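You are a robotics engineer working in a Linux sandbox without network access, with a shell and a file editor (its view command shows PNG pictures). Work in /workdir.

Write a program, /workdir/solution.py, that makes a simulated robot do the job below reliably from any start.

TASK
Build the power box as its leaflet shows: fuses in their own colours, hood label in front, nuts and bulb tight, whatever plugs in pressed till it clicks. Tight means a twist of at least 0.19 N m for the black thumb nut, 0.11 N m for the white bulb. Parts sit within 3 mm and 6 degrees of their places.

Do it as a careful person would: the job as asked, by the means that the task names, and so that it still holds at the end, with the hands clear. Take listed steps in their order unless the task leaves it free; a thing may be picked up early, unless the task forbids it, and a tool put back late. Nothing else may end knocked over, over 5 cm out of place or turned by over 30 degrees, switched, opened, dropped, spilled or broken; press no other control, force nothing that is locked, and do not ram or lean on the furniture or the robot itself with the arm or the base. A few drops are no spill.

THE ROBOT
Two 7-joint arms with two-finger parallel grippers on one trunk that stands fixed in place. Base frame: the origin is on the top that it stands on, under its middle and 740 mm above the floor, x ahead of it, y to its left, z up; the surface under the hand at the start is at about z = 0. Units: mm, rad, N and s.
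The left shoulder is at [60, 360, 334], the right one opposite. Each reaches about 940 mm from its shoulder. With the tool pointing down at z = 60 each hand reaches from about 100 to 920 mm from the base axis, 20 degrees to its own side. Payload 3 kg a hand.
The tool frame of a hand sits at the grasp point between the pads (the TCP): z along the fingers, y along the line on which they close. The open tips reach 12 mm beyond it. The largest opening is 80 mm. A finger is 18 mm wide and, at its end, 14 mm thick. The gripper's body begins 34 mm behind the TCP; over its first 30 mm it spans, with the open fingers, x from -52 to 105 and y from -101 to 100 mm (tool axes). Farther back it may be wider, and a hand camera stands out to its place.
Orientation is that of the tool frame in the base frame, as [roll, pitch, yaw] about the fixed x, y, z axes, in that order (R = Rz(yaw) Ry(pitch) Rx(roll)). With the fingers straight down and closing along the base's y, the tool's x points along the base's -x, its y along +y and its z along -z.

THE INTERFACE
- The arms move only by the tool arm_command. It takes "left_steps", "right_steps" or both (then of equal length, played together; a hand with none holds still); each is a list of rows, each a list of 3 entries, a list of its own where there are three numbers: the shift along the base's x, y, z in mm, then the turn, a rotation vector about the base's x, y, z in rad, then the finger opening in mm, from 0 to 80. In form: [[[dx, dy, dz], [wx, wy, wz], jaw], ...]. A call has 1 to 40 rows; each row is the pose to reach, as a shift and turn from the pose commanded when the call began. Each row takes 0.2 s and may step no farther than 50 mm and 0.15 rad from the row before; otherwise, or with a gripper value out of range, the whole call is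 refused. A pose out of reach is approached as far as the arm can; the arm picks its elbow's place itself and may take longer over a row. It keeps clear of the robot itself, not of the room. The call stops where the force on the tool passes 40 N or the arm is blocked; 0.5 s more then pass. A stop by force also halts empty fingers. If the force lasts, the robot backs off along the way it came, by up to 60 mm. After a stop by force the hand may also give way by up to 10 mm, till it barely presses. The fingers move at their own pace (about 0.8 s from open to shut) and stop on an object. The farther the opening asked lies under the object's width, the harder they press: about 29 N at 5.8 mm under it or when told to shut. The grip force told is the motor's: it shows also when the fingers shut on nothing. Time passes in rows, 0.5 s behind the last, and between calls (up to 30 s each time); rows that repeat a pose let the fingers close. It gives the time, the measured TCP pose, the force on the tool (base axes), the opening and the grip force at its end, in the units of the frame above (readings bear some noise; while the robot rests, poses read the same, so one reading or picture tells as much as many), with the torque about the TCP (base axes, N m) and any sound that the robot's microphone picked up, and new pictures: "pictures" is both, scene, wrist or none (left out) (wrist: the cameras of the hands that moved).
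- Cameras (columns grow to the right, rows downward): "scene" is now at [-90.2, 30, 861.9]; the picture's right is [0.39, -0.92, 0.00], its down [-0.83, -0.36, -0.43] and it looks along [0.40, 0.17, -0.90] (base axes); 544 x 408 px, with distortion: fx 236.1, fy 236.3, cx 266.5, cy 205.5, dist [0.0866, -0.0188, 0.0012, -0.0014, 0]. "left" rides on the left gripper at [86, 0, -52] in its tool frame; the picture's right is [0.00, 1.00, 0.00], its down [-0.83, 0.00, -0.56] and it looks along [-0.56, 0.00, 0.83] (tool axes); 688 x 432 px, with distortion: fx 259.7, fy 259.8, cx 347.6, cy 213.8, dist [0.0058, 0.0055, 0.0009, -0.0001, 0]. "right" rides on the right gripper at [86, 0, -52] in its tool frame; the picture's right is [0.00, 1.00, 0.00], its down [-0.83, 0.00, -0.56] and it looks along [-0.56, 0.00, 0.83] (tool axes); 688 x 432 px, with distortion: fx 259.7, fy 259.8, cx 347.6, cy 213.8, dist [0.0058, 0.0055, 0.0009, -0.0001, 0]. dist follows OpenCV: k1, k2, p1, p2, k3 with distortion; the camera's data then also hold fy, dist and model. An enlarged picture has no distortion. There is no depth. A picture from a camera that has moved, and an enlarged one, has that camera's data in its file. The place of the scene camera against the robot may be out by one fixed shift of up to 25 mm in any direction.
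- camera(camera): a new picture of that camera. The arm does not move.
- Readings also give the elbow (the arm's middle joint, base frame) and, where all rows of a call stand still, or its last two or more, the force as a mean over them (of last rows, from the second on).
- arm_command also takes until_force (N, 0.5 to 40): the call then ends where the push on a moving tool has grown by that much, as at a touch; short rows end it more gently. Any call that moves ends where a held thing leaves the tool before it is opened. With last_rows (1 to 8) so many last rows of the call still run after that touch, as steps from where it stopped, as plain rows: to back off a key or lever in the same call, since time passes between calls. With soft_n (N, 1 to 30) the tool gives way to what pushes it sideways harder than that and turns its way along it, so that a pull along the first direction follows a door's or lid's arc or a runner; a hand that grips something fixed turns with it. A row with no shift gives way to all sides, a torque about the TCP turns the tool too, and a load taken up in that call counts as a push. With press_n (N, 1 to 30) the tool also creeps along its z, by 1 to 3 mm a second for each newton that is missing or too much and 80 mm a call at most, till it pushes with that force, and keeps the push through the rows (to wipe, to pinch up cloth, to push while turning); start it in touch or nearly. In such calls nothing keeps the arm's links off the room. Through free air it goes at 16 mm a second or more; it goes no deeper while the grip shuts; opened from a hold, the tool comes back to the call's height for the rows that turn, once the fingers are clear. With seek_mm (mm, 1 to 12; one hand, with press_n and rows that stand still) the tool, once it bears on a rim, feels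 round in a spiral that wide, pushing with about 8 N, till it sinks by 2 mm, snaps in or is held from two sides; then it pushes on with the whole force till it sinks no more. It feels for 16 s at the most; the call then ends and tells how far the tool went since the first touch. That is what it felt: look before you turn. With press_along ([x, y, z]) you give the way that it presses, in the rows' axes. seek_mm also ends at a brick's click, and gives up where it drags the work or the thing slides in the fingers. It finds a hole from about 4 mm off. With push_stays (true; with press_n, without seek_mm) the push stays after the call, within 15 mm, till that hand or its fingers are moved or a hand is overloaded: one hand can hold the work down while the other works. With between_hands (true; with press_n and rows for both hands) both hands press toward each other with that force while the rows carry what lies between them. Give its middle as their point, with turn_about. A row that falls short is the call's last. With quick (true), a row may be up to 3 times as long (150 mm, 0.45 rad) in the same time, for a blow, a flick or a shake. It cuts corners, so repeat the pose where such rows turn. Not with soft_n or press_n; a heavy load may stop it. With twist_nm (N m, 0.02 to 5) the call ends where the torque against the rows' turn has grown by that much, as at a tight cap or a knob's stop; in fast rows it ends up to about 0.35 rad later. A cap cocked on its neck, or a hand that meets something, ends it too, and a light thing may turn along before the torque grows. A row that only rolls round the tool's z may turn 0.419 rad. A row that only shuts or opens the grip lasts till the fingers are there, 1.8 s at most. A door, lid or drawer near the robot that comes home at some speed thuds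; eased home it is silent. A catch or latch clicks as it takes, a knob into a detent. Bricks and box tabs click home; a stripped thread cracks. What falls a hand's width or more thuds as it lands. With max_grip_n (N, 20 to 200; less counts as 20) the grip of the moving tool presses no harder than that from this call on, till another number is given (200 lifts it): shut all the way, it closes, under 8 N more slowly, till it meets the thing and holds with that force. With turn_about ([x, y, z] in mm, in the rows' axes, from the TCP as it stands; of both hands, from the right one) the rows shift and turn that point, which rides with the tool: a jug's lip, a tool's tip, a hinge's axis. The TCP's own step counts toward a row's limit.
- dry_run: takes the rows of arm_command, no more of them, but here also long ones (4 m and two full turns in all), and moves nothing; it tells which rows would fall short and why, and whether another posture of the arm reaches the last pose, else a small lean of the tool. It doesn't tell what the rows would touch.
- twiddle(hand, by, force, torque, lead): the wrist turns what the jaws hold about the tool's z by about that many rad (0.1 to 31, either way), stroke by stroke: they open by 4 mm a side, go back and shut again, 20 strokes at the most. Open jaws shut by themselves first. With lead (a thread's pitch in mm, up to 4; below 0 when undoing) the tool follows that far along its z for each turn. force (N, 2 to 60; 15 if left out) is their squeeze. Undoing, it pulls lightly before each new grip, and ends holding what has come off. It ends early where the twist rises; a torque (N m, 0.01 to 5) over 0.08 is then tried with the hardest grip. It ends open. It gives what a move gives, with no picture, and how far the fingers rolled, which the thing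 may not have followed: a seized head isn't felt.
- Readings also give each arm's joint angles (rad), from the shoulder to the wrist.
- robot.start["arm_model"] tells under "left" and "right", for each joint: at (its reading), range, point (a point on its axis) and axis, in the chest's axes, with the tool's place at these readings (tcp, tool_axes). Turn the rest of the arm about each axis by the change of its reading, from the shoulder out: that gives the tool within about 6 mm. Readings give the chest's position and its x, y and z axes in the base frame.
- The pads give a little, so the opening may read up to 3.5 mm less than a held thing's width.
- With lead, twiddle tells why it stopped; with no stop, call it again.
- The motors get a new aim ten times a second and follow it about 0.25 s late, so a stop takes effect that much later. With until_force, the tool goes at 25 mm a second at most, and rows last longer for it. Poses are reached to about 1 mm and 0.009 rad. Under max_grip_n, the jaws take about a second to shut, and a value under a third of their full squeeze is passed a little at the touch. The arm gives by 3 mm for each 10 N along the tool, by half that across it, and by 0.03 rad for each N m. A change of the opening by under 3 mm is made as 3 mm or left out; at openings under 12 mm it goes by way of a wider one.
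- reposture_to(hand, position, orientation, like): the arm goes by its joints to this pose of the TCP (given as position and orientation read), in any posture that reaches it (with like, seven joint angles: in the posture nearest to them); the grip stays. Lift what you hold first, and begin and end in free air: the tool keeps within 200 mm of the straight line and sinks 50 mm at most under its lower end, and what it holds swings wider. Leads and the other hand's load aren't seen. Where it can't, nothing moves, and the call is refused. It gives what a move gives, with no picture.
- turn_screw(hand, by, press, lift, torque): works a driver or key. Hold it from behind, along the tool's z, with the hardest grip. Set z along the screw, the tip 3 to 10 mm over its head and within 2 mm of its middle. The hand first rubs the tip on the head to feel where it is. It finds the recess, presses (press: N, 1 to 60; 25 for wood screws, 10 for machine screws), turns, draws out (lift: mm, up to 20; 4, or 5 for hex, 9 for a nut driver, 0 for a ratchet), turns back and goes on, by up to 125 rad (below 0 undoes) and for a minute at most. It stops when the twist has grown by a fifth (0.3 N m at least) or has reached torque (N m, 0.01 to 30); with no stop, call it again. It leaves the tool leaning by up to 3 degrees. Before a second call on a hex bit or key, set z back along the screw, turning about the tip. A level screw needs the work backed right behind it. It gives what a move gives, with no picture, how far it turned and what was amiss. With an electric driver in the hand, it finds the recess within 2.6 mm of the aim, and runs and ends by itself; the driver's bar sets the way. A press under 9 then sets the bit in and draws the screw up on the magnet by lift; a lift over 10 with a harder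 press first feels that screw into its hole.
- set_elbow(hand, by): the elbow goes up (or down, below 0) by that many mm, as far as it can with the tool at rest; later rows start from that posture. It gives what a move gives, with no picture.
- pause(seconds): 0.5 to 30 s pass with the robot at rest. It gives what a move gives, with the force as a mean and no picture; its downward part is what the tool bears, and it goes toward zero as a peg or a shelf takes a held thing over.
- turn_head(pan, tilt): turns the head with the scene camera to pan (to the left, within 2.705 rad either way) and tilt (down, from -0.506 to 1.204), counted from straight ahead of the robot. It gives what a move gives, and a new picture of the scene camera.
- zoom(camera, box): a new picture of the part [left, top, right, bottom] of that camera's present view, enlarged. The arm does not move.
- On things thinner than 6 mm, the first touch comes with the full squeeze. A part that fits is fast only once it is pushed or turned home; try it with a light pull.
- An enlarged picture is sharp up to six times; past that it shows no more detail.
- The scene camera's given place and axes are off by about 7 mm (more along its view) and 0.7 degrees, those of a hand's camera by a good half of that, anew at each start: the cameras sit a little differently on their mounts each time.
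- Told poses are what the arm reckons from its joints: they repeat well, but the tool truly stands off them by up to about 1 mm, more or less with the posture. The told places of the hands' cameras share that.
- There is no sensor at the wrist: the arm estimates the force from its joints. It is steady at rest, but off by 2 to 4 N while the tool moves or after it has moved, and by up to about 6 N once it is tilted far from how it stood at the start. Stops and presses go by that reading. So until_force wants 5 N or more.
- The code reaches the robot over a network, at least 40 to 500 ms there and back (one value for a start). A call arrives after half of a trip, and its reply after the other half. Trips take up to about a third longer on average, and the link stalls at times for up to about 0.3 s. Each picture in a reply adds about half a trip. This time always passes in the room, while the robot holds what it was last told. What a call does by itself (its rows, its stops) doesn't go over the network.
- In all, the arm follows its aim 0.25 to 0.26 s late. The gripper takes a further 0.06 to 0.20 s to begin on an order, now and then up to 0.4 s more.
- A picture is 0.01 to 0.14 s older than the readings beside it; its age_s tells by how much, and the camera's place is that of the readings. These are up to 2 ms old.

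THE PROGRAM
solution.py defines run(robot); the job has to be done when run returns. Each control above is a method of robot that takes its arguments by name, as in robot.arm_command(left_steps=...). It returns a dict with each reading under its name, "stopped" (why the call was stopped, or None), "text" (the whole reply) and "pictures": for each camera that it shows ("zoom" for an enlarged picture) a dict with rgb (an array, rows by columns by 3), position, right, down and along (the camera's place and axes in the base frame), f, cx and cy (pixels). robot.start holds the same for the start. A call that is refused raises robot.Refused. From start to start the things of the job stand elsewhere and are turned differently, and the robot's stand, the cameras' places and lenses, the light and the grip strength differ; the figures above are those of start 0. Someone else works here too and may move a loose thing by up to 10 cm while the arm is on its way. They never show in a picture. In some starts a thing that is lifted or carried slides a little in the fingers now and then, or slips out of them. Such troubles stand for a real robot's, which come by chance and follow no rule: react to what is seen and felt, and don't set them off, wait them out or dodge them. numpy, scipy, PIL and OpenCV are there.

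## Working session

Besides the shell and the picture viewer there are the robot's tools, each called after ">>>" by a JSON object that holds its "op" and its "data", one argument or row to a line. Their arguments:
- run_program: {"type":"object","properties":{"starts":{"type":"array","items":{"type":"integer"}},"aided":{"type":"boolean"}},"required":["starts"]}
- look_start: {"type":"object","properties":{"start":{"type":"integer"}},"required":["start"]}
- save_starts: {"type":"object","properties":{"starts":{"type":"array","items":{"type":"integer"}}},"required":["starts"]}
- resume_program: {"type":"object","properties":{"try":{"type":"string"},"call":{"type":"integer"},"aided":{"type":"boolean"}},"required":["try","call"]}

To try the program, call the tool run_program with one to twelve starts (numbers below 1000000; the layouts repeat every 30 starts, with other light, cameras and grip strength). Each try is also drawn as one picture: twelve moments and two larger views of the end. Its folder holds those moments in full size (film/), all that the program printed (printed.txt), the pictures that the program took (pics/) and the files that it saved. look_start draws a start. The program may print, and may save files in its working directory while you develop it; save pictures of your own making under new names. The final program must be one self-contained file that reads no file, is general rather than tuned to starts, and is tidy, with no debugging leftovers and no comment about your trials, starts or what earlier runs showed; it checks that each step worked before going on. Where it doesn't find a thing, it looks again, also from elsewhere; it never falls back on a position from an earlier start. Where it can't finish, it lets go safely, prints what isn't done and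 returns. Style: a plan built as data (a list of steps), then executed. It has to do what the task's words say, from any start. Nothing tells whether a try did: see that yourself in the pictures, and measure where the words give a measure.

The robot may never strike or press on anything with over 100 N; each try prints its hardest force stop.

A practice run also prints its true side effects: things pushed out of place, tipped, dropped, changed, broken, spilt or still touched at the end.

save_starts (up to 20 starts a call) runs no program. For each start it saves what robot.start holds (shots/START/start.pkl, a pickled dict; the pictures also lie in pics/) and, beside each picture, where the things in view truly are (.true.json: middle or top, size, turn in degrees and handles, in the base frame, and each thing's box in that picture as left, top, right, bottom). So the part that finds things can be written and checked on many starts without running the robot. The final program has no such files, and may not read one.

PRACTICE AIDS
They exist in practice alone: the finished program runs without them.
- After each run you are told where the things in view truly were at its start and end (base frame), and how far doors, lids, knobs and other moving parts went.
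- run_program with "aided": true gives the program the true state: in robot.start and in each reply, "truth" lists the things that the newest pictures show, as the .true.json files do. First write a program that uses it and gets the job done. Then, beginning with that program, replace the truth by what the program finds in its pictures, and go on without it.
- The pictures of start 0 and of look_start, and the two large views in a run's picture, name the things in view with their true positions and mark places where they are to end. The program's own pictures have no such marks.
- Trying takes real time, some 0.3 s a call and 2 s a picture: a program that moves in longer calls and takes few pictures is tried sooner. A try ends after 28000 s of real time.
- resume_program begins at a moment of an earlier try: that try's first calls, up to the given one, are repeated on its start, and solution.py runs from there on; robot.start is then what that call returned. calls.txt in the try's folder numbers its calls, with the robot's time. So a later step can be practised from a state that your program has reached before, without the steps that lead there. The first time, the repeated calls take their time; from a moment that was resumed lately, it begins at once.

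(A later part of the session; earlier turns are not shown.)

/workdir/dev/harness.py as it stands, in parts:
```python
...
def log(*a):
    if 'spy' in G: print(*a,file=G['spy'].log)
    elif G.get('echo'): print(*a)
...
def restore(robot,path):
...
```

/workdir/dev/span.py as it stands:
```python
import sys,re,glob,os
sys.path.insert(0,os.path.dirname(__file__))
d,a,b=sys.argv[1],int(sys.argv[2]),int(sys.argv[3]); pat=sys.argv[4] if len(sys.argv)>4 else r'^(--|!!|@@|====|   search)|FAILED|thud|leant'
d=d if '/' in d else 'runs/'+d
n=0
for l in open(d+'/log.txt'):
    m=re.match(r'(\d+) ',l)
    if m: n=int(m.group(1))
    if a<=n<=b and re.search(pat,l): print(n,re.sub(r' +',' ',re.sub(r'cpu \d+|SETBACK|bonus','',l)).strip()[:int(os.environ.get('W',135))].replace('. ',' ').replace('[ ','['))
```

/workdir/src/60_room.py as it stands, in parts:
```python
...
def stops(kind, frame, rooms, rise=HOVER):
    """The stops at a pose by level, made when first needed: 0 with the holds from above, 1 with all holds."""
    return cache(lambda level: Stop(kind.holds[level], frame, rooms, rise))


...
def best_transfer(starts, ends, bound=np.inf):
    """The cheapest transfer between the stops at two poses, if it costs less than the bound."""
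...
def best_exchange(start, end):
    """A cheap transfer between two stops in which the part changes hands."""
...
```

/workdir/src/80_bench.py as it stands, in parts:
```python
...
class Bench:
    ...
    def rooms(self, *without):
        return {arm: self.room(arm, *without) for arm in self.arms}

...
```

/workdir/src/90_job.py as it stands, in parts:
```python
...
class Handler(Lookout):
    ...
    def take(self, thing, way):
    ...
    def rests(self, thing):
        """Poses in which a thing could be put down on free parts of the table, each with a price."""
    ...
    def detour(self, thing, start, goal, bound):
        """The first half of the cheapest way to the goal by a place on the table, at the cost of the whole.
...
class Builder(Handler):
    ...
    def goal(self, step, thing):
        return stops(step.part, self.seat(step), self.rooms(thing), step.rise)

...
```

>>> {"op": "run_program", "data": {
  "starts": [302,303,309,305,301,306,307,308,10,12]
}}

```text
start 302: the program ran to its end; ended at 1525 s after 993 calls; force stops 0; side effects: none; picture: runs/057_start302/film.png
truly, at the start (base frame, mm): power box chassis middle [302.0, 302.0, 51.0], turned 88.0 degrees; large blue cell middle [149.0, 168.0, 34.0], turned 0.0 degrees; large blue cell middle [640.0, -3.0, 34.0], turned -102.0 degrees; large blue cell middle [89.0, 86.0, 34.0], turned 32.0 degrees; large blue cell middle [365.0, 100.0, 34.0], turned 74.0 degrees; large blue cell middle [222.0, -145.0, 34.0], turned 168.0 degrees; large blue cell middle [237.0, 78.0, 34.0], turned 76.0 degrees; contact plate middle [460.0, 348.0, 9.0], turned 105.0 degrees; red fuse middle [500.0, 198.0, 5.0], turned -18.0 degrees; blue fuse middle [445.0, 20.0, 25.0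], turned -90.0 degrees; yellow relay middle [375.0, -4.0, 20.0], turned -19.0 degrees; charger board middle [445.0, -89.0, 34.0], turned -90.0 degrees; black thumb nut middle [420.0, 219.0, 8.0], turned -72.0 degrees; black thumb nut middle [495.0, 160.0, 8.0], turned -87.0 degrees; orange hood middle [208.0, 616.0, 68.0], turned 158.0 degrees; red isolator plug middle [443.0, -220.0, 21.0], turned 138.0 degrees
truly, at the end (base frame, mm): power box chassis middle [302.0, 302.0, 51.0], turned 88.0 degrees; large blue cell middle [328.0, 302.0, 48.0], turned 91.0 degrees; large blue cell middle [326.0, 221.0, 48.0], turned 66.0 degrees; contact plate middle [301.0, 263.0, 91.0], turned 88.0 degrees; red fuse middle [347.0, 379.0, 35.0], turned -92.0 degrees; blue fuse middle [263.0, 382.0, 35.0], turned -92.0 degrees; yellow relay middle [305.0, 380.0, 38.0], turned -92.0 degrees; black thumb nut middle [299.0, 190.0, 95.0], turned -112.0 degrees; black thumb nut middle [304.0, 334.0, 95.0], turned -82.0 degrees; orange hood middle [302.0, 302.0, 82.0], turned 88.0 degrees; red isolator plug middle [306.0, 394.0, 142.0], turned -111.0 degrees; white bulb middle [299.0, 210.0, 155.0], turned 162.0 degrees; wooden fuse holder middle [445.0, -29.0, 10.0], turned -90.0 degrees; power box leaflet middle [658.0, 258.0, 133.0], turned -91.0 degrees
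built 16 calls 991 cpu 156 MB 432

start 303: the program ran to its end; ended at 1342 s after 930 calls; force stops 0; side effects: none; picture: runs/057_start303/film.png
truly, at the start (base frame, mm): power box chassis middle [257.0, 284.0, 51.0], turned -91.0 degrees; large blue cell middle [267.0, -86.0, 34.0], turned 149.0 degrees; large blue cell middle [107.0, 225.0, 34.0], turned -55.0 degrees; large blue cell middle [182.0, -90.0, 34.0], turned 34.0 degrees; large blue cell middle [89.0, 138.0, 34.0], turned 67.0 degrees; large blue cell middle [244.0, 20.0, 34.0], turned -126.0 degrees; large blue cell middle [484.0, -161.0, 34.0], turned -37.0 degrees; contact plate middle [409.0, 333.0, 9.0], turned -87.0 degrees; red fuse middle [395.0, 80.0, 25.0], turned -90.0 degrees; blue fuse middle [396.0, -39.0, 25.0], turned 125.0 degrees; yellow relay middle [520.0, -33.0, 20.0], turned -126.0 degrees; charger board middle [395.0, -89.0, 34.0], turned -90.0 degrees; black thumb nut middle [402.0, 207.0, 8.0], turned -99.0 degrees; black thumb nut middle [300.0, 52.0, 8.0], turned -94.0 degrees; orange hood middle [243.0, 630.0, 68.0], turned 153.0 degrees; red isolator plug middle [395.0, -140.0, 27.0], turned -90.0 degrees
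truly, at the end (base frame, mm): power box chassis middle [258.0, 285.0, 51.0], turned -91.0 degrees; contact plate middle [258.0, 325.0, 91.0], turned 89.0 degrees; red fuse middle [215.0, 206.0, 35.0], turned -91.0 degrees; yellow relay middle [257.0, 207.0, 38.0], turned -91.0 degrees; black thumb nut middle [259.0, 397.0, 95.0], turned -1.0 degrees; orange hood middle [258.0, 285.0, 82.0], turned -91.0 degrees; red isolator plug middle [257.0, 193.0, 142.0], turned -28.0 degrees; white bulb middle [259.0, 377.0, 155.0], turned 176.0 degrees; power box leaflet middle [581.0, 315.0, 133.0], turned -90.0 degrees
built 16 calls 920 cpu 121 MB 482

start 309: the program ran to its end; ended at 1171 s after 806 calls; force stops 0; side effects: none; picture: runs/057_start309/film.png
truly, at the start (base frame, mm): power box chassis middle [236.0, 118.0, 51.0], turned -86.0 degrees; large blue cell middle [115.0, 47.0, 34.0], turned 84.0 degrees; large blue cell middle [138.0, -144.0, 34.0], turned 81.0 degrees; large blue cell middle [339.0, -258.0, 34.0], turned 157.0 degrees; large blue cell middle [162.0, -212.0, 34.0], turned -7.0 degrees; large blue cell middle [392.0, -462.0, 34.0], turned -3.0 degrees; large blue cell middle [276.0, -188.0, 34.0], turned -61.0 degrees; contact plate middle [426.0, 171.0, 9.0], turned -68.0 degrees; red fuse middle [467.0, -101.0, 25.0], turned -92.0 degrees; blue fuse middle [464.0, -161.0, 25.0], turned -92.0 degrees; yellow relay middle [271.0, -116.0, 20.0], turned 164.0 degrees; charger board middle [460.0, -270.0, 34.0], turned -92.0 degrees; black thumb nut middle [470.0, 44.0, 8.0], turned -118.0 degrees; black thumb nut middle [421.0, -15.0, 8.0], turned -115.0 degrees; orange hood middle [396.0, 469.0, 68.0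], turned -103.0 degrees; red isolator plug middle [346.0, -386.0, 21.0], turned -88.0 degrees
truly, at the end (base frame, mm): power box chassis middle [236.0, 118.0, 51.0], turned -86.0 degrees; orange hood middle [236.0, 118.0, 82.0], turned -86.0 degrees; red isolator plug middle [243.0, 26.0, 142.0], turned -55.0 degrees; white bulb middle [230.0, 210.0, 155.0], turned 177.0 degrees
built 16 calls 806 cpu 127 MB 472

start 305: the program ran to its end; ended at 925 s after 571 calls; force stops 0; side effects: none; picture: runs/057_start305/film.png
truly, at the start (base frame, mm): power box chassis middle [147.0, -34.0, 51.0], turned 93.0 degrees; large blue cell middle [276.0, -81.0, 34.0], turned -177.0 degrees; large blue cell middle [301.0, -662.0, 34.0], turned 160.0 degrees; large blue cell middle [274.0, -421.0, 34.0], turned -156.0 degrees; large blue cell middle [358.0, -427.0, 34.0], turned 104.0 degrees; contact plate middle [415.0, -34.0, 9.0], turned -82.0 degrees; red fuse middle [473.0, -366.0, 25.0], turned -94.0 degrees; blue fuse middle [469.0, -425.0, 25.0], turned -94.0 degrees; yellow relay middle [290.0, -311.0, 20.0], turned 159.0 degrees; charger board middle [462.0, -534.0, 34.0], turned -94.0 degrees; black thumb nut middle [358.0, -229.0, 8.0], turned -73.0 degrees; black thumb nut middle [336.0, -184.0, 8.0], turned -92.0 degrees; orange hood middle [414.0, 166.0, 68.0], turned 0.0 degrees; red isolator plug middle [459.0, -585.0, 27.0], turned -94.0 degrees; white bulb middle [361.0, -596.0, 33.0], turned -145.0 degrees; power box leaflet middle [644.0, -192.0, 133.0], turned -88.0 degrees
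truly, at the end (base frame, mm): power box chassis middle [147.0, -34.0, 51.0], turned 93.0 degrees; large blue cell middle [254.0, -490.0, 34.0], turned 18.0 degrees; large blue cell middle [301.0, -662.0, 34.0], turned 160.0 degrees; large blue cell middle [126.0, -554.0, 34.0], turned -69.0 degrees; large blue cell middle [274.0, -421.0, 34.0], turned -156.0 degrees; large blue cell middle [178.0, -112.0, 48.0], turned 108.0 degrees; contact plate middle [419.0, -35.0, 9.0], turned -83.0 degrees; red fuse middle [185.0, 46.0, 35.0], turned 93.0 degrees; blue fuse middle [469.0, -425.0, 25.0], turned -94.0 degrees; yellow relay middle [143.0, 44.0, 38.0], turned -87.0 degrees; charger board middle [141.0, 85.0, 43.0], turned 94.0 degrees; black thumb nut middle [358.0, -229.0, 8.0], turned -73.0 degrees; black thumb nut middle [336.0, -184.0, 8.0], turned -92.0 degrees; orange hood middle [414.0, 166.0, 68.0], turned 0.0 degrees; red isolator plug middle [459.0, -584.0, 27.0], turned -94.0 degrees; white bulb middle [361.0, -596.0, 33.0], turned -145.0 degrees
ok cell 1 into its well 0
ok relay into its socket 0
ok red fuse into the red holder 1
ok charger board into its slot 0
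calls 570

start 301: the program ran to its end; ended at 414 s after 291 calls; force stops 0; side effects: none; picture: runs/057_start301/film.png
truly, at the start (base frame, mm): power box chassis middle [216.0, -108.0, 51.0], turned -119.0 degrees; large blue cell middle [537.0, -439.0, 34.0], turned 174.0 degrees; large blue cell middle [302.0, -327.0, 34.0], turned -110.0 degrees; large blue cell middle [587.0, -523.0, 34.0], turned 139.0 degrees; large blue cell middle [421.0, -642.0, 34.0], turned 78.0 degrees; contact plate middle [434.0, -21.0, 9.0], turned -95.0 degrees; red fuse middle [435.0, -311.0, 25.0], turned -91.0 degrees; blue fuse middle [434.0, -371.0, 25.0], turned -91.0 degrees; yellow relay middle [302.0, -486.0, 20.0], turned -111.0 degrees; charger board middle [432.0, -480.0, 34.0], turned -91.0 degrees; black thumb nut middle [466.0, -160.0, 8.0], turned -93.0 degrees; black thumb nut middle [408.0, -210.0, 8.0], turned -172.0 degrees; orange hood middle [307.0, 267.0, 68.0], turned -129.0 degrees; red isolator plug middle [449.0, -595.0, 12.0], turned -7.0 degrees; white bulb middle [346.0, -564.0, 33.0], turned 72.0 degrees; power box leaflet middle [650.0, -114.0, 133.0], turned -86.0 degrees
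truly, at the end (base frame, mm): power box chassis middle [216.0, -108.0, 51.0], turned -119.0 degrees; large blue cell middle [232.0, -26.0, 48.0], turned -68.0 degrees; large blue cell middle [395.0, 144.0, 16.0], turned -136.0 degrees; large blue cell middle [278.0, -52.0, 48.0], turned -169.0 degrees; contact plate middle [434.0, -21.0, 9.0], turned -95.0 degrees; yellow relay middle [178.0, -176.0, 38.0], turned 61.0 degrees; orange hood middle [303.0, 267.0, 68.0], turned -128.0 degrees; power box leaflet middle [650.0, -114.0, 133.0], turned -86.0 degrees
ok relay into its socket 0
ok cell 1 into its well 1
ok cell 2 into its well 0
calls 291

start 306: the program ran to its end; ended at 700 s after 437 calls; force stops 1, the hardest at 40 N; side effects: none; picture: runs/057_start306/film.png
truly, at the start (base frame, mm): power box chassis middle [312.0, 78.0, 51.0], turned -92.0 degrees; large blue cell middle [166.0, 91.0, 34.0], turned 48.0 degrees; large blue cell middle [136.0, -79.0, 34.0], turned 129.0 degrees; large blue cell middle [109.0, -218.0, 34.0], turned 75.0 degrees; large blue cell middle [49.0, -115.0, 34.0], turned 56.0 degrees; large blue cell middle [517.0, -337.0, 34.0], turned -159.0 degrees; large blue cell middle [283.0, -196.0, 34.0], turned 116.0 degrees; contact plate middle [460.0, 248.0, 9.0], turned -89.0 degrees; red fuse middle [469.0, -6.0, 25.0], turned -93.0 degrees; blue fuse middle [465.0, -66.0, 25.0], turned -93.0 degrees; yellow relay middle [551.0, -159.0, 20.0], turned -132.0 degrees; charger board middle [459.0, -174.0, 34.0], turned -93.0 degrees; black thumb nut middle [434.0, 107.0, 8.0], turned -42.0 degrees; black thumb nut middle [454.0, 56.0, 8.0], turned -81.0 degrees; orange hood middle [273.0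, 470.0, 68.0], turned -86.0 degrees; red isolator plug middle [456.0, -225.0, 27.0], turned -93.0 degrees
truly, at the end (base frame, mm): power box chassis middle [312.0, 78.0, 51.0], turned -92.0 degrees; large blue cell middle [288.0, 158.0, 48.0], turned 16.0 degrees; large blue cell middle [214.0, -387.0, 16.0], turned -163.0 degrees; large blue cell middle [109.0, -218.0, 34.0], turned 75.0 degrees; large blue cell middle [49.0, -115.0, 34.0], turned 56.0 degrees; large blue cell middle [341.0, 157.0, 48.0], turned 60.0 degrees; large blue cell middle [174.0, -362.0, 34.0], turned 21.0 degrees; contact plate middle [460.0, 248.0, 9.0], turned -89.0 degrees; red fuse middle [469.0, -6.0, 25.0], turned -93.0 degrees; blue fuse middle [465.0, -66.0, 25.0], turned -93.0 degrees; yellow relay middle [310.0, 0.0, 38.0], turned 88.0 degrees; charger board middle [309.0, -41.0, 43.0], turned 88.0 degrees; black thumb nut middle [434.0, 107.0, 8.0], turned -42.0 degrees; black thumb nut middle [454.0, 56.0, 8.0], turned -81.0 degrees; orange hood middle [273.0, 470.0, 68.0], turned -86.0 degrees; red isolator plug middle [456.0, -225.0, 27.0], turned -93.0 degrees
ok charger board into its slot 0
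ok relay into its socket 1
ok cell 1 into its well 0
ok cell 2 into its well 0
calls 436

start 307: the program ran to its end; ended at 640 s after 388 calls; force stops 0; side effects: none; picture: runs/057_start307/film.png
truly, at the start (base frame, mm): power box chassis middle [170.0, -103.0, 51.0], turned -85.0 degrees; large blue cell middle [611.0, -408.0, 34.0], turned 142.0 degrees; large blue cell middle [287.0, -546.0, 34.0], turned 95.0 degrees; large blue cell middle [387.0, -600.0, 34.0], turned -30.0 degrees; large blue cell middle [332.0, -201.0, 34.0], turned -165.0 degrees; large blue cell middle [234.0, -320.0, 34.0], turned -60.0 degrees; contact plate middle [351.0, -36.0, 9.0], turned 83.0 degrees; red fuse middle [451.0, -247.0, 25.0], turned -90.0 degrees; blue fuse middle [451.0, -307.0, 25.0], turned -90.0 degrees; yellow relay middle [297.0, -303.0, 20.0], turned 53.0 degrees; charger board middle [451.0, -415.0, 34.0], turned -90.0 degrees; black thumb nut middle [435.0, 57.0, 8.0], turned -129.0 degrees; black thumb nut middle [455.0, -23.0, 8.0], turned 36.0 degrees; orange hood middle [335.0, 275.0, 68.0], turned -128.0 degrees; red isolator plug middle [451.0, -467.0, 27.0], turned -90.0 degrees; white bulb middle [275.0, -431.0, 39.0], turned -124.0 degrees
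truly, at the end (base frame, mm): power box chassis middle [170.0, -103.0, 51.0], turned -85.0 degrees; large blue cell middle [611.0, -408.0, 34.0], turned 142.0 degrees; large blue cell middle [287.0, -546.0, 34.0], turned 95.0 degrees; large blue cell middle [387.0, -600.0, 34.0], turned -30.0 degrees; large blue cell middle [221.0, 412.0, 16.0], turned -1.0 degrees; large blue cell middle [137.0, -26.0, 48.0], turned -82.0 degrees; contact plate middle [351.0, -36.0, 9.0], turned 83.0 degrees; red fuse middle [451.0, -247.0, 25.0], turned -90.0 degrees; blue fuse middle [451.0, -307.0, 25.0], turned -90.0 degrees; yellow relay middle [394.0, 73.0, 14.0], turned -58.0 degrees; charger board middle [181.0, -222.0, 43.0], turned -85.0 degrees; black thumb nut middle [435.0, 57.0, 8.0], turned -129.0 degrees; black thumb nut middle [455.0, -23.0, 8.0], turned 36.0 degrees; orange hood middle [335.0, 275.0, 68.0], turned -128.0 degrees; red isolator plug middle [451.0, -467.0, 27.0], turned -90.0 degrees; white bulb middle [275.0, -431.0, 39.0], turned -124.0 degrees
ok cell 1 into its well 0
ok charger board into its slot 1
FAILED 384 relay into its socket 1
calls 386

start 308: the program ran to its end; ended at 406 s after 266 calls; force stops 0; side effects: none; picture: runs/057_start308/film.png
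truly, at the start (base frame, mm): power box chassis middle [206.0, 177.0, 51.0], turned 16.0 degrees; large blue cell middle [310.0, -47.0, 34.0], turned 177.0 degrees; large blue cell middle [505.0, 69.0, 34.0], turned 52.0 degrees; large blue cell middle [560.0, -164.0, 34.0], turned 35.0 degrees; large blue cell middle [133.0, -35.0, 34.0], turned -14.0 degrees; large blue cell middle [607.0, -246.0, 34.0], turned -82.0 degrees; large blue cell middle [352.0, -124.0, 34.0], turned -16.0 degrees; contact plate middle [452.0, 271.0, 9.0], turned -87.0 degrees; red fuse middle [446.0, -18.0, 25.0], turned -90.0 degrees; blue fuse middle [446.0, -78.0, 25.0], turned -90.0 degrees; yellow relay middle [340.0, -339.0, 20.0], turned 75.0 degrees; charger board middle [446.0, -186.0, 34.0], turned -90.0 degrees; black thumb nut middle [398.0, 89.0, 8.0], turned -92.0 degrees; black thumb nut middle [445.0, 140.0, 8.0], turned -60.0 degrees; orange hood middle [315.0, 505.0, 68.0], turned 90.0 degrees; red isolator plug middle [446.0, -238.0, 27.0], turned -90.0 degrees
truly, at the end (base frame, mm): power box chassis middle [206.0, 177.0, 51.0], turned 16.0 degrees; large blue cell middle [307.0, 694.0, 16.0], turned 131.0 degrees; large blue cell middle [560.0, -164.0, 34.0], turned 35.0 degrees; large blue cell middle [122.0, 181.0, 48.0], turned -138.0 degrees; large blue cell middle [607.0, -246.0, 34.0], turned -82.0 degrees; large blue cell middle [136.0, 130.0, 48.0], turned -145.0 degrees; contact plate middle [452.0, 271.0, 9.0], turned -87.0 degrees; red fuse middle [446.0, -18.0, 25.0], turned -90.0 degrees; blue fuse middle [446.0, -78.0, 25.0], turned -90.0 degrees; yellow relay middle [281.0, 198.0, 38.0], turned 16.0 degrees; charger board middle [446.0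, -186.0, 34.0], turned -90.0 degrees; black thumb nut middle [398.0, 89.0, 8.0], turned -92.0 degrees; black thumb nut middle [445.0, 140.0, 8.0], turned -60.0 degrees; orange hood middle [315.0, 505.0, 68.0], turned 90.0 degrees; red isolator plug middle [446.0, -238.0, 27.0], turned -90.0 degrees; white bulb middle [308.0, -200.0, 39.0], turned -67.0 degrees
ok cell 2 into its well 0
ok cell 1 into its well 1
ok relay into its socket 0
calls 266

start 10: the program ran to its end; ended at 746 s after 541 calls; force stops 0; side effects: none; picture: runs/057_start10/film.png
truly, at the start (base frame, mm): power box chassis middle [300.0, 179.0, 51.0], turned -90.0 degrees; large blue cell middle [305.0, -361.0, 34.0], turned 22.0 degrees; large blue cell middle [507.0, -164.0, 34.0], turned 57.0 degrees; large blue cell middle [127.0, -230.0, 34.0], turned 94.0 degrees; large blue cell middle [187.0, 17.0, 34.0], turned -58.0 degrees; large blue cell middle [262.0, -158.0, 34.0], turned 46.0 degrees; large blue cell middle [107.0, -28.0, 34.0], turned 151.0 degrees; contact plate middle [466.0, 299.0, 9.0], turned -95.0 degrees; red fuse middle [418.0, -25.0, 25.0], turned -92.0 degrees; blue fuse middle [416.0, -85.0, 25.0], turned -92.0 degrees; yellow relay middle [310.0, -31.0, 20.0], turned 52.0 degrees; charger board middle [412.0, -194.0, 34.0], turned -92.0 degrees; black thumb nut middle [459.0, 107.0, 8.0], turned 65.0 degrees; black thumb nut middle [403.0, 35.0, 8.0], turned -91.0 degrees; orange hood middle [286.0, 546.0, 68.0], turned 172.0 degrees; red isolator plug middle [569.0, -225.0, 21.0], turned 146.0 degrees
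truly, at the end (base frame, mm): power box chassis middle [300.0, 179.0, 51.0], turned -90.0 degrees; large blue cell middle [305.0, -361.0, 34.0], turned 22.0 degrees; large blue cell middle [166.0, -454.0, 34.0], turned 98.0 degrees; large blue cell middle [127.0, -230.0, 34.0], turned 94.0 degrees; large blue cell middle [274.0, 259.0, 48.0], turned -56.0 degrees; large blue cell middle [119.0, 259.0, 34.0], turned -6.0 degrees; large blue cell middle [326.0, 258.0, 48.0], turned 150.0 degrees; contact plate middle [466.0, 299.0, 9.0], turned -95.0 degrees; red fuse middle [418.0, -25.0, 25.0], turned -92.0 degrees; blue fuse middle [416.0, -85.0, 25.0], turned -92.0 degrees; yellow relay middle [300.0, 101.0, 38.0], turned -90.0 degrees; charger board middle [300.0, 60.0, 43.0], turned -90.0 degrees; black thumb nut middle [459.0, 107.0, 8.0], turned 65.0 degrees; black thumb nut middle [403.0, 35.0, 8.0], turned -91.0 degrees; orange hood middle [287.0, 546.0, 68.0], turned 172.0 degrees; red isolator plug middle [569.0, -225.0, 21.0], turned 146.0 degrees
ok cell 1 into its well 0
ok relay into its socket 0
ok charger board into its slot 1
ok cell 2 into its well 0
calls 541

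start 12: the program ran to its end; ended at 483 s after 328 calls; force stops 0; side effects: none; picture: runs/057_start12/film.png
truly, at the start (base frame, mm): power box chassis middle [257.0, 200.0, 51.0], turned -90.0 degrees; large blue cell middle [240.0, -101.0, 34.0], turned 134.0 degrees; large blue cell middle [130.0, -218.0, 34.0], turned 90.0 degrees; large blue cell middle [477.0, -83.0, 34.0], turned 138.0 degrees; large blue cell middle [307.0, 6.0, 34.0], turned -96.0 degrees; large blue cell middle [371.0, -275.0, 34.0], turned 38.0 degrees; large blue cell middle [122.0, 176.0, 34.0], turned 101.0 degrees; contact plate middle [418.0, 289.0, 9.0], turned -97.0 degrees; red fuse middle [394.0, 30.0, 25.0], turned -92.0 degrees; blue fuse middle [392.0, -30.0, 25.0], turned -92.0 degrees; yellow relay middle [213.0, -14.0, 20.0], turned 120.0 degrees; charger board middle [388.0, -139.0, 34.0], turned -92.0 degrees; black thumb nut middle [439.0, 161.0, 8.0], turned -96.0 degrees; black thumb nut middle [383.0, 149.0, 8.0], turned 153.0 degrees; orange hood middle [260.0, 591.0, 68.0], turned 78.0 degrees; red isolator plug middle [386.0, -190.0, 27.0], turned -92.0 degrees
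truly, at the end (base frame, mm): power box chassis middle [257.0, 200.0, 51.0], turned -90.0 degrees; large blue cell middle [240.0, -101.0, 34.0], turned 134.0 degrees; large blue cell middle [130.0, -218.0, 34.0], turned 90.0 degrees; large blue cell middle [347.0, 485.0, 34.0], turned -132.0 degrees; large blue cell middle [174.0, -335.0, 34.0], turned -63.0 degrees; large blue cell middle [231.0, 280.0, 48.0], turned -148.0 degrees; large blue cell middle [283.0, 280.0, 48.0], turned 119.0 degrees; contact plate middle [418.0, 289.0, 9.0], turned -97.0 degrees; red fuse middle [394.0, 30.0, 25.0], turned -92.0 degrees; blue fuse middle [392.0, -30.0, 25.0], turned -92.0 degrees; yellow relay middle [258.0, 122.0, 38.0], turned 90.0 degrees; charger board middle [388.0, -139.0, 34.0], turned -92.0 degrees; black thumb nut middle [439.0, 161.0, 8.0], turned -96.0 degrees; black thumb nut middle [383.0, 149.0, 8.0], turned 153.0 degrees; orange hood middle [260.0, 591.0, 68.0], turned 78.0 degrees; red isolator plug middle [386.0, -190.0, 27.0], turned -92.0 degrees
ok relay into its socket 0
ok cell 2 into its well 0
ok cell 1 into its well 1
calls 328
```

```bash
cd /workdir; for s in 305 301 306 307 308 10 12; do echo "== $s"; grep -h '^@@\|^!! \|^==== \|^-- free\|^-- clear\|^-- shift' runs/057_start$s/log.txt | awk '/@@ SETUP/{skip=1} /@@ DROP|@@ setup f/{skip=0} {if(!skip||/SETUP/)print}' | sed 's/into its [a-z]*//; s/into the .* holder//; s/SETBACK the //; s/cpu.*//; s/^-- free.*/free/; s/^@@ SETUP.* \([a-z]*\)$/\n\1/; s/^@@ DROP//; s/^@@ no place.*//; s/^==== \([a-zA-Z]*\).*/\1/' | tr -s ' ' | cut -c1-60 | awk '/^(base|hood)/{printf "\n"} NF{printf "%s | ",$0}'; echo; done
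```

```text
== 305

base |  cell 1 pushed [153. 371. 14.] | done | 
base |  relay pushed [270. -91. 18.] | !! relay didn't go in | done | 
hood |  red fuse pushed [269. -37. 17.] | done | 
base |  charger board not pushed [329. 13. 10.] | free | -- shift charger board [300.9 -49.7 1. ] [17.9 84. 0. ] | !! SETBACK there is too little room at the charger board | -- shift charger board [ 286.2 -108.4 1. ] [18.1 84. 0. ] | !! arm didn't get where it was sent | free | done | 
== 301

base | @@ setup failed the fingers met something | !! relay didn't go in | done | 
hood |  cell 1 pushed [458. 297. 16.] | done | 
base |  cell 2 pushed [389. 150. 15.] | done | 
== 306

base |  charger board not pushed [671. -29. 4.] | free | -- shift charger board [698.2 -67.8 1. ] [-150. 84. -0.] | done | 
hood |  relay pushed [354. 618. 18.] | -- shift relay [358.2 618.7 -1.5] [-175.9 -0.2 0.1] | !! relay is turned otherwise than was thought | done | 
base |  cell 1 pushed [ 167. -360. 33.] | done | 
base |  cell 2 pushed [ 162. -382. 13.] | done | 
== 307

base |  cell 1 pushed [155. 394. 15.] | done | 
hood |  charger board not pushed [ 511. -126. 4.] | done | 
hood |  relay pushed [330. 121. 18.] | free | free | free | free | free | free | free | free | free | free | free | free | FAILED | 
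== 308

base |  cell 2 pushed [ 124. -424. 14.] | done | 
hood |  cell 1 pushed [310. 678. 16.] | done | 
base | @@ setup failed the relay isn't where it was | done | 
== 10

base |  cell 1 pushed [ 135. -428. 33.] | done | 
base |  relay pushed [123. 273. 18.] | -- shift relay [155.8 223.9 14. ] [127.8 90. 0. ] | -- shift relay [272.3 -60.6 14.4] [-122.7 89.2 -152.7] | -- shift relay [271.7 -59.3 13. ] [-34. 89.7 -62.8] | -- shift relay [272.5 -59.5 13.5] [-134.5 89.1 -163.4] | -- shift relay [272.5 -60.2 13.1] [-37.1 89.7 -66.6] | -- shift relay [272.3 -59.1 13.4] [-41. 89.7 -70. ] | -- shift relay [273. -59.8 13.5] [-17.5 89.6 -47.4] | done | 
hood |  charger board pushed [131. 653. 6.] | done | 
base |  cell 2 pushed [117. 266. 34.] | !! cell slipped out of the fingers | done | 
== 12

base |  relay pushed [ 158. -329. 19.] | free | !! relay lies otherwise than was thought | !! relay is turned otherwise than was thought | done | 
base |  cell 2 pushed [ 168. -337. 34.] | done | 
hood |  cell 1 pushed [341. 487. 34.] | done | 
```

```bash
cd /workdir; python dev/span.py runs/057_start307 250 310 | cut -c1-165 | head -60
```

```text
254 search relay 0.86 s0.75 b-0.02 [353.3 101.9 14 ] [-149.5 -0 90 ]
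262 search relay 0.84 s0.70 b-0.01 [379.1 57.6 14 ] [-66.1 90 173.8]
262 -- free relay [379.1 57.6 14 ] [-66.1 90 173.8]
262 -- touch relay [379.1 57.6 14 ] [-66.1 90 173.8]
265 search relay 0.73 s0.61 b0.01 [378 57.8 14 ] [120.1 90 0 ]
273 search relay 0.72 s0.65 b0.00 [405 59.3 14 ] [129.2 90 9.1]
273 -- free relay [405 59.3 14 ] [129.2 90 9.1]
273 -- touch relay [405 59.3 14 ] [129.2 90 9.1]
276 search relay 0.68 s0.64 b0.02 [405.8 58.9 14 ] [120.3 90 0 ]
284 search relay 0.74 s0.63 b0.00 [377.9 59.3 14 ] [133.4 90 12.3]
284 -- free relay [377.9 59.3 14 ] [133.4 90 12.3]
284 -- touch relay [377.9 59.3 14 ] [133.4 90 12.3]
287 search relay 0.71 s0.62 b0.01 [378.5 59 14 ] [121.3 90 0 ]
295 search relay 0.73 s0.66 b0.01 [406 59.4 14 ] [131.5 90 10.2]
295 -- free relay [406 59.4 14 ] [131.5 90 10.2]
295 -- touch relay [406 59.4 14 ] [131.5 90 10.2]
298 search relay 0.71 s0.64 b0.02 [406.6 59 14 ] [121.4 90 0 ]
306 search relay 0.71 s0.61 b0.01 [407.3 88.1 14 ] [142.2 90 21 ]
306 -- free relay [407.3 88.1 14 ] [142.2 90 21 ]
306 -- touch relay [407.3 88.1 14 ] [142.2 90 21 ]
309 search relay 0.69 s0.61 b0.01 [407.7 87.8 14 ] [121.5 90 0 ]
```

```bash
cd /workdir; grep -n '^-- take\|^-- set_down\|^-- shift\|search relay\|^-- deliver\|^-- hand\|^-- pass\|^@@\|^== state' runs/057_start10/log.txt | sed -n '/relay into its socket base/,/charger board into/p' | cut -c1-150 | head -50
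```

```text
122:@@ SETUP relay into its socket base
123:-- shift relay [309.  -30.3  -0.1] [-128.4    0.1    0.2]
124:-- take relay [309.  -30.3  -0.1] [-128.4    0.1    0.2] right cost 0.2 jaw 34 [308.9 -30.3  31.9] [ 51.6  -0.1 179.8] cpu 51
133:   search relay 0.88 s0.77 b0.04 [306.9 -32.5  -1.3] [51.9  1.2 -0.1]
143:-- set_down right cost 2.4 jaw 34 [159.5 220.   31.3] [ -36.4    0.5 -179.7] cpu 52
169:@@ DROP relay into its socket pushed [123. 273.  18.]
170:== state 0149 call 149
176:   search relay 0.72 s0.53 b-0.14 [155.8 223.9  14. ] [127.8  90.    0. ]
178:-- shift relay [155.8 223.9  14. ] [127.8  90.    0. ]
179:-- take relay [155.8 223.9  14. ] [127.8  90.    0. ] right cost 7.7 jaw 34 [141.1 242.8  21.4] [ -52.2   22.5 -180. ] cpu 58
192:   search relay 0.68 s0.65 b0.01 [153.  225.7  14. ] [159.   90.   30.7]
203:-- set_down right cost 2.9 jaw 34 [294.  -48.   20.3] [-150.4   22.9  179.9] cpu 60
215:== state 0188 call 188
216:-- shift relay [272.3 -60.6  14.4] [-122.7   89.2 -152.7]
217:-- take relay [272.3 -60.6  14.4] [-122.7   89.2 -152.7] right cost 0.0 jaw 34 [296.2 -46.8  18. ] [-150.    -8.2 -179.6] cpu 63
225:   search relay 0.68 s0.54 b0.01 [271.4 -61.   14. ] [31.9 90.   2. ]
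235:-- set_down right cost 0.0 jaw 34 [296.2 -47.   18.1] [-150.6  -10.6  179.5] cpu 65
244:== state 0211 call 211
245:-- shift relay [271.7 -59.3  13. ] [-34.   89.7 -62.8]
246:-- take relay [271.7 -59.3  13. ] [-34.   89.7 -62.8] right cost 0.1 jaw 34 [295.8 -46.1  17.1] [-151.3   -7.4 -179.7] cpu 68
251:   search relay 0.70 s0.57 b-0.01 [272.9 -59.3  14. ] [59.9 90.  30.6]
261:-- set_down right cost 0.0 jaw 34 [297.  -46.2  18.6] [-150.7   -9.4  179.4] cpu 70
270:== state 0231 call 231
271:-- shift relay [272.5 -59.5  13.5] [-134.5   89.1 -163.4]
272:-- take relay [272.5 -59.5  13.5] [-134.5   89.1 -163.4] right cost 0.0 jaw 34 [296.6 -46.2  17.1] [-151.1   -8.4 -179.7] cpu 73
277:   search relay 0.69 s0.53 b-0.00 [272.6 -59.4  14. ] [47. 90. 18.]
289:-- set_down right cost 0.1 jaw 34 [296.3 -46.4  18.3] [-150.3   -7.8  179.6] cpu 74
298:== state 0253 call 253
299:-- shift relay [272.5 -60.2  13.1] [-37.1  89.7 -66.6]
300:-- take relay [272.5 -60.2  13.1] [-37.1  89.7 -66.6] right cost 0.1 jaw 34 [296.4 -46.6  17.1] [-150.5   -7.4 -179.7] cpu 77
305:   search relay 0.70 s0.57 b-0.00 [273.  -59.9  14. ] [57. 90. 27.]
317:-- set_down right cost 0.0 jaw 34 [296.3 -46.9  18.3] [-150.2   -8.5  179.9] cpu 79
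326:== state 0275 call 275
327:-- shift relay [272.3 -59.1  13.4] [-41.   89.7 -70. ]
328:-- take relay [272.3 -59.1  13.4] [-41.   89.7 -70. ] right cost 0.1 jaw 34 [296.4 -45.8  17.4] [-151.1   -7.4 -179.7] cpu 82
333:   search relay 0.70 s0.57 b0.00 [272.8 -59.1  14. ] [58.5 90.  29. ]
345:-- set_down right cost 0.1 jaw 34 [296.4 -47.   16.7] [-149.8   -6.3  179.9] cpu 84
354:== state 0297 call 297
355:-- shift relay [273.  -59.8  13.5] [-17.5  89.6 -47.4]
356:-- take relay [273.  -59.8  13.5] [-17.5  89.6 -47.4] right cost 0.1 jaw 34 [296.9 -46.1  17.6] [-150.1   -7.2 -179.7] cpu 86
361:   search relay 0.69 s0.55 b0.00 [273.2 -59.6  14. ] [39.2 90.   9. ]
372:-- set_down right cost 0.1 jaw 34 [297.  -46.4  18.2] [-150.5   -7.5  179.8] cpu 88
381:== state 0318 call 318
382:-- take relay [272.9 -59.6  12.5] [24.4 88.2 -4.7] left cost 3.4 jaw 34 [301.3 -43.8  19.2] [-151.   -43.2 -179.8] cpu 89
397:   search relay 0.79 s0.62 b-0.00 [272.9 -60.1  14. ] [ -1.3  90.  -30.5]
408:== state 0341 call 341
409:-- deliver  relay [271.6 -60.1  63.8] [ 15.1  89.5 -14.4] cpu 91
426:== state 0357 call 357
428:@@ SETUP charger board into its slot hood
```

```bash
cd /workdir/dev; cat > t22.py <<'E'
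"""what fetch weighs: t22.py run:state:stepindex"""
from harness import *
def show(l,p): print('  ',l,'%.1f'%p.cost,p.take and '%s take %.1f %s leave %.1f %s'%(p.take.arm.side,p.take.cost,p.take.tool,p.leave.cost,p.leave.tool))
for a in sys.argv[1:]:
    d,n,i=a.split(':'); d='/workdir/runs/'+d; n=min(h for h in (int(f[-8:-4]) for f in glob.glob(d+'/state_*.pkl')) if h>=int(n))
    b=restore(None,f'{d}/state_{n:04d}.pkl'); step=PLAN[int(i)]
    t=[t for t in b.things if t.kind is step.part and t not in b.built][0]; print(a,n,t.frame,[len(x.failures) for x in b.arms])
    ends=stops(step.part,t.frame,b.rooms(t)),b.goal(step,t); t0=time.process_time()
    direct=best_transfer(*ends); show('direct',direct); show('around',b.detour(t,*ends,direct.cost)); show('across',best_exchange(ends[0](1),ends[1](1))); print('   cpu',time.process_time()-t0)
    for k,rest in enumerate([r for r,p in b.rests(t) if not p][:30:3]):
        between=stops(t.kind,rest,b.rooms(t)); print('     ',rest,'%.1f %.1f'%(best_transfer(ends[0],between).cost,best_transfer(between,ends[1]).cost))
E
python t22.py 057_start307:270:8 057_start10:188:8 2>&1 | cut -c1-170
```

```text
057_start307:270:8 274 [405.   59.3  14. ] [129.2  90.    9.1] [0, 0]
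   direct inf None
   around inf None
   across inf None
   cpu 11.319104085
      [ 440. -100.    0.] [0. 0. 0.] inf 1.4
      [ 440. -100.    0.] [90.  0.  0.] inf 1.5
      [ 465.  -105.8   14. ] [ 0.  0. 90.] inf inf
      [ 445.8 -100.    14. ] [90.  0. 90.] inf inf
      [ 440.  -119.2   14. ] [180.   0.  90.] inf inf
      [ 484.2 -100.    14. ] [-90.   0.  90.] inf inf
      [ 445.8 -100.    14. ] [ 0. 90.  0.] 5.4 inf
      [ 465.  -119.2   14. ] [90. 90.  0.] inf inf
      [ 484.2 -100.    14. ] [180.  90.   0.] 5.6 inf
      [ 465.  -105.8   14. ] [-90.  90.   0.] 8.8 inf
057_start10:188:8 188 [272.3 -60.6  14.4] [-122.7   89.2 -152.7] [0, 0]
   direct inf None
   around 18.1 right take 0.0 [296.2 -46.8  18. ] [-150.    -8.2 -179.6] leave 0.1 [297.2 -45.9  18. ] [-150.    -7.5 -180. ]
   across inf None
   cpu 2.273680358000002
      [290. -50.   0.] [0. 0. 0.] inf 4.5
      [290. -50.   0.] [90.  0.  0.] inf 1.9
      [290.  -30.8  14. ] [ 0.  0. 90.] inf inf
      [270.8 -50.   14. ] [90.  0. 90.] inf 11.2
      [290.  -69.2  14. ] [180.   0.  90.] inf inf
      [309.2 -50.   14. ] [-90.   0.  90.] inf inf
      [270.8 -50.   14. ] [ 0. 90.  0.] 5.4 10.4
      [290.  -69.2  14. ] [90. 90.  0.] 5.3 inf
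      [309.2 -50.   14. ] [180.  90.   0.] 7.6 inf
      [290.  -30.8  14. ] [-90.  90.   0.] 5.5 inf
```

```bash
cd /workdir/dev; cat tplan.py; python - <<'E'
import glob,os,collections
best={}
for f in sorted(glob.glob('/workdir/runs/0*/log.txt')):
    s=open(f).read(); d=os.path.dirname(f)
    if s.count('==== done')==16 and '@@' not in s and glob.glob(d+'/state_*'): best[int(d.split('start')[1])%30]=os.path.basename(d)
print(len(best),sorted(best.items()))
E
```

```text
"""offline: direct transfers for all layouts"""
from harness import *
import time
class Fake:
    Refused=Exception
    def __init__(s,lay): s.start=pickle.load(open(f'/workdir/shots/{lay}/start.pkl','rb'))
def bench(lay,cls=None):
    b=(cls or Bench)(Fake(lay)); out,items=pickle.load(open(f'/workdir/dev/lay/{lay}.pkl','rb'))
    b.things=[Thing(KN[k],Frame(p,R)) for k,p,R in items]; return b,out
if __name__=='__main__':
    for lay in map(int,sys.argv[1:]):
        b,out=bench(lay); ch=b.first(CHASSIS); hood=b.first(HOOD); t0=time.time(); txt=[]
        steps=[(CELL,ch,flat(x,y,14)) for x,y in WELLS]+[(RED_FUSE,ch,flat(78,-42,18)),(BLUE_FUSE,ch,flat(78,42,18)),(RELAY,ch,flat(78,0,18)),(BOARD,ch,flat(119.1,0,14)),(PLATE,ch,flat(-40,0,82)),
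          (NUT,ch,flat(-112,0,88)),(NUT,ch,flat(32,0,88)),(HOOD,ch,flat(0,0,14)),(PLUG,hood,flat(92,0,107)),(BULB,hood,flat(-92,0,108))]
        for k,host,seat in steps:
            rise=max(50,host.kind.shape.corners[:,2].max()+15-seat.p[2]); best=None
            for t in [t for t in b.things if t.kind is k and t.carrier is None]:
                tr=plan_transfer(k,t.frame,host.frame@seat,b.rooms(t),rise)
                if best is None or tr.cost<best[0].cost: best=(tr,t)
                if tr.cost<3: break
            tr,t=best; s='%s%.0f%s'%(k.name[:2],min(tr.cost,99),tr.take.arm.side[0].upper() if tr.take else '')
            if k in(NUT,BULB):
                w=Stop(k.holds[0],host.frame@seat,b.rooms(t)).all_ways(); s+='(%d/%d)'%tuple(sum(x.arm is a and x.cost<3 for x in w) for a in b.arms)
            txt.append(s); t.put(host.frame@seat,host)
        print(lay,'%.0fs'%(time.time()-t0),' '.join(txt),'ch %d,%d'%tuple(ch.frame.p[:2]),flush=True)
21 [(0, '040_start120'), (1, '042_start121'), (2, '057_start302'), (3, '057_start303'), (4, '042_start124'), (5, '040_start125'), (7, '040_start127'), (8, '050_start158'), (9, '057_start309'), (10, '050_start160'), (16, '035_start106'), (17, '035_start107'), (18, '050_start168'), (19, '050_start169'), (20, '050_start170'), (21, '042_start141'), (24, '042_start144'), (26, '050_start176'), (27, '050_start177'), (28, '050_start178'), (29, '050_start179')]
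```

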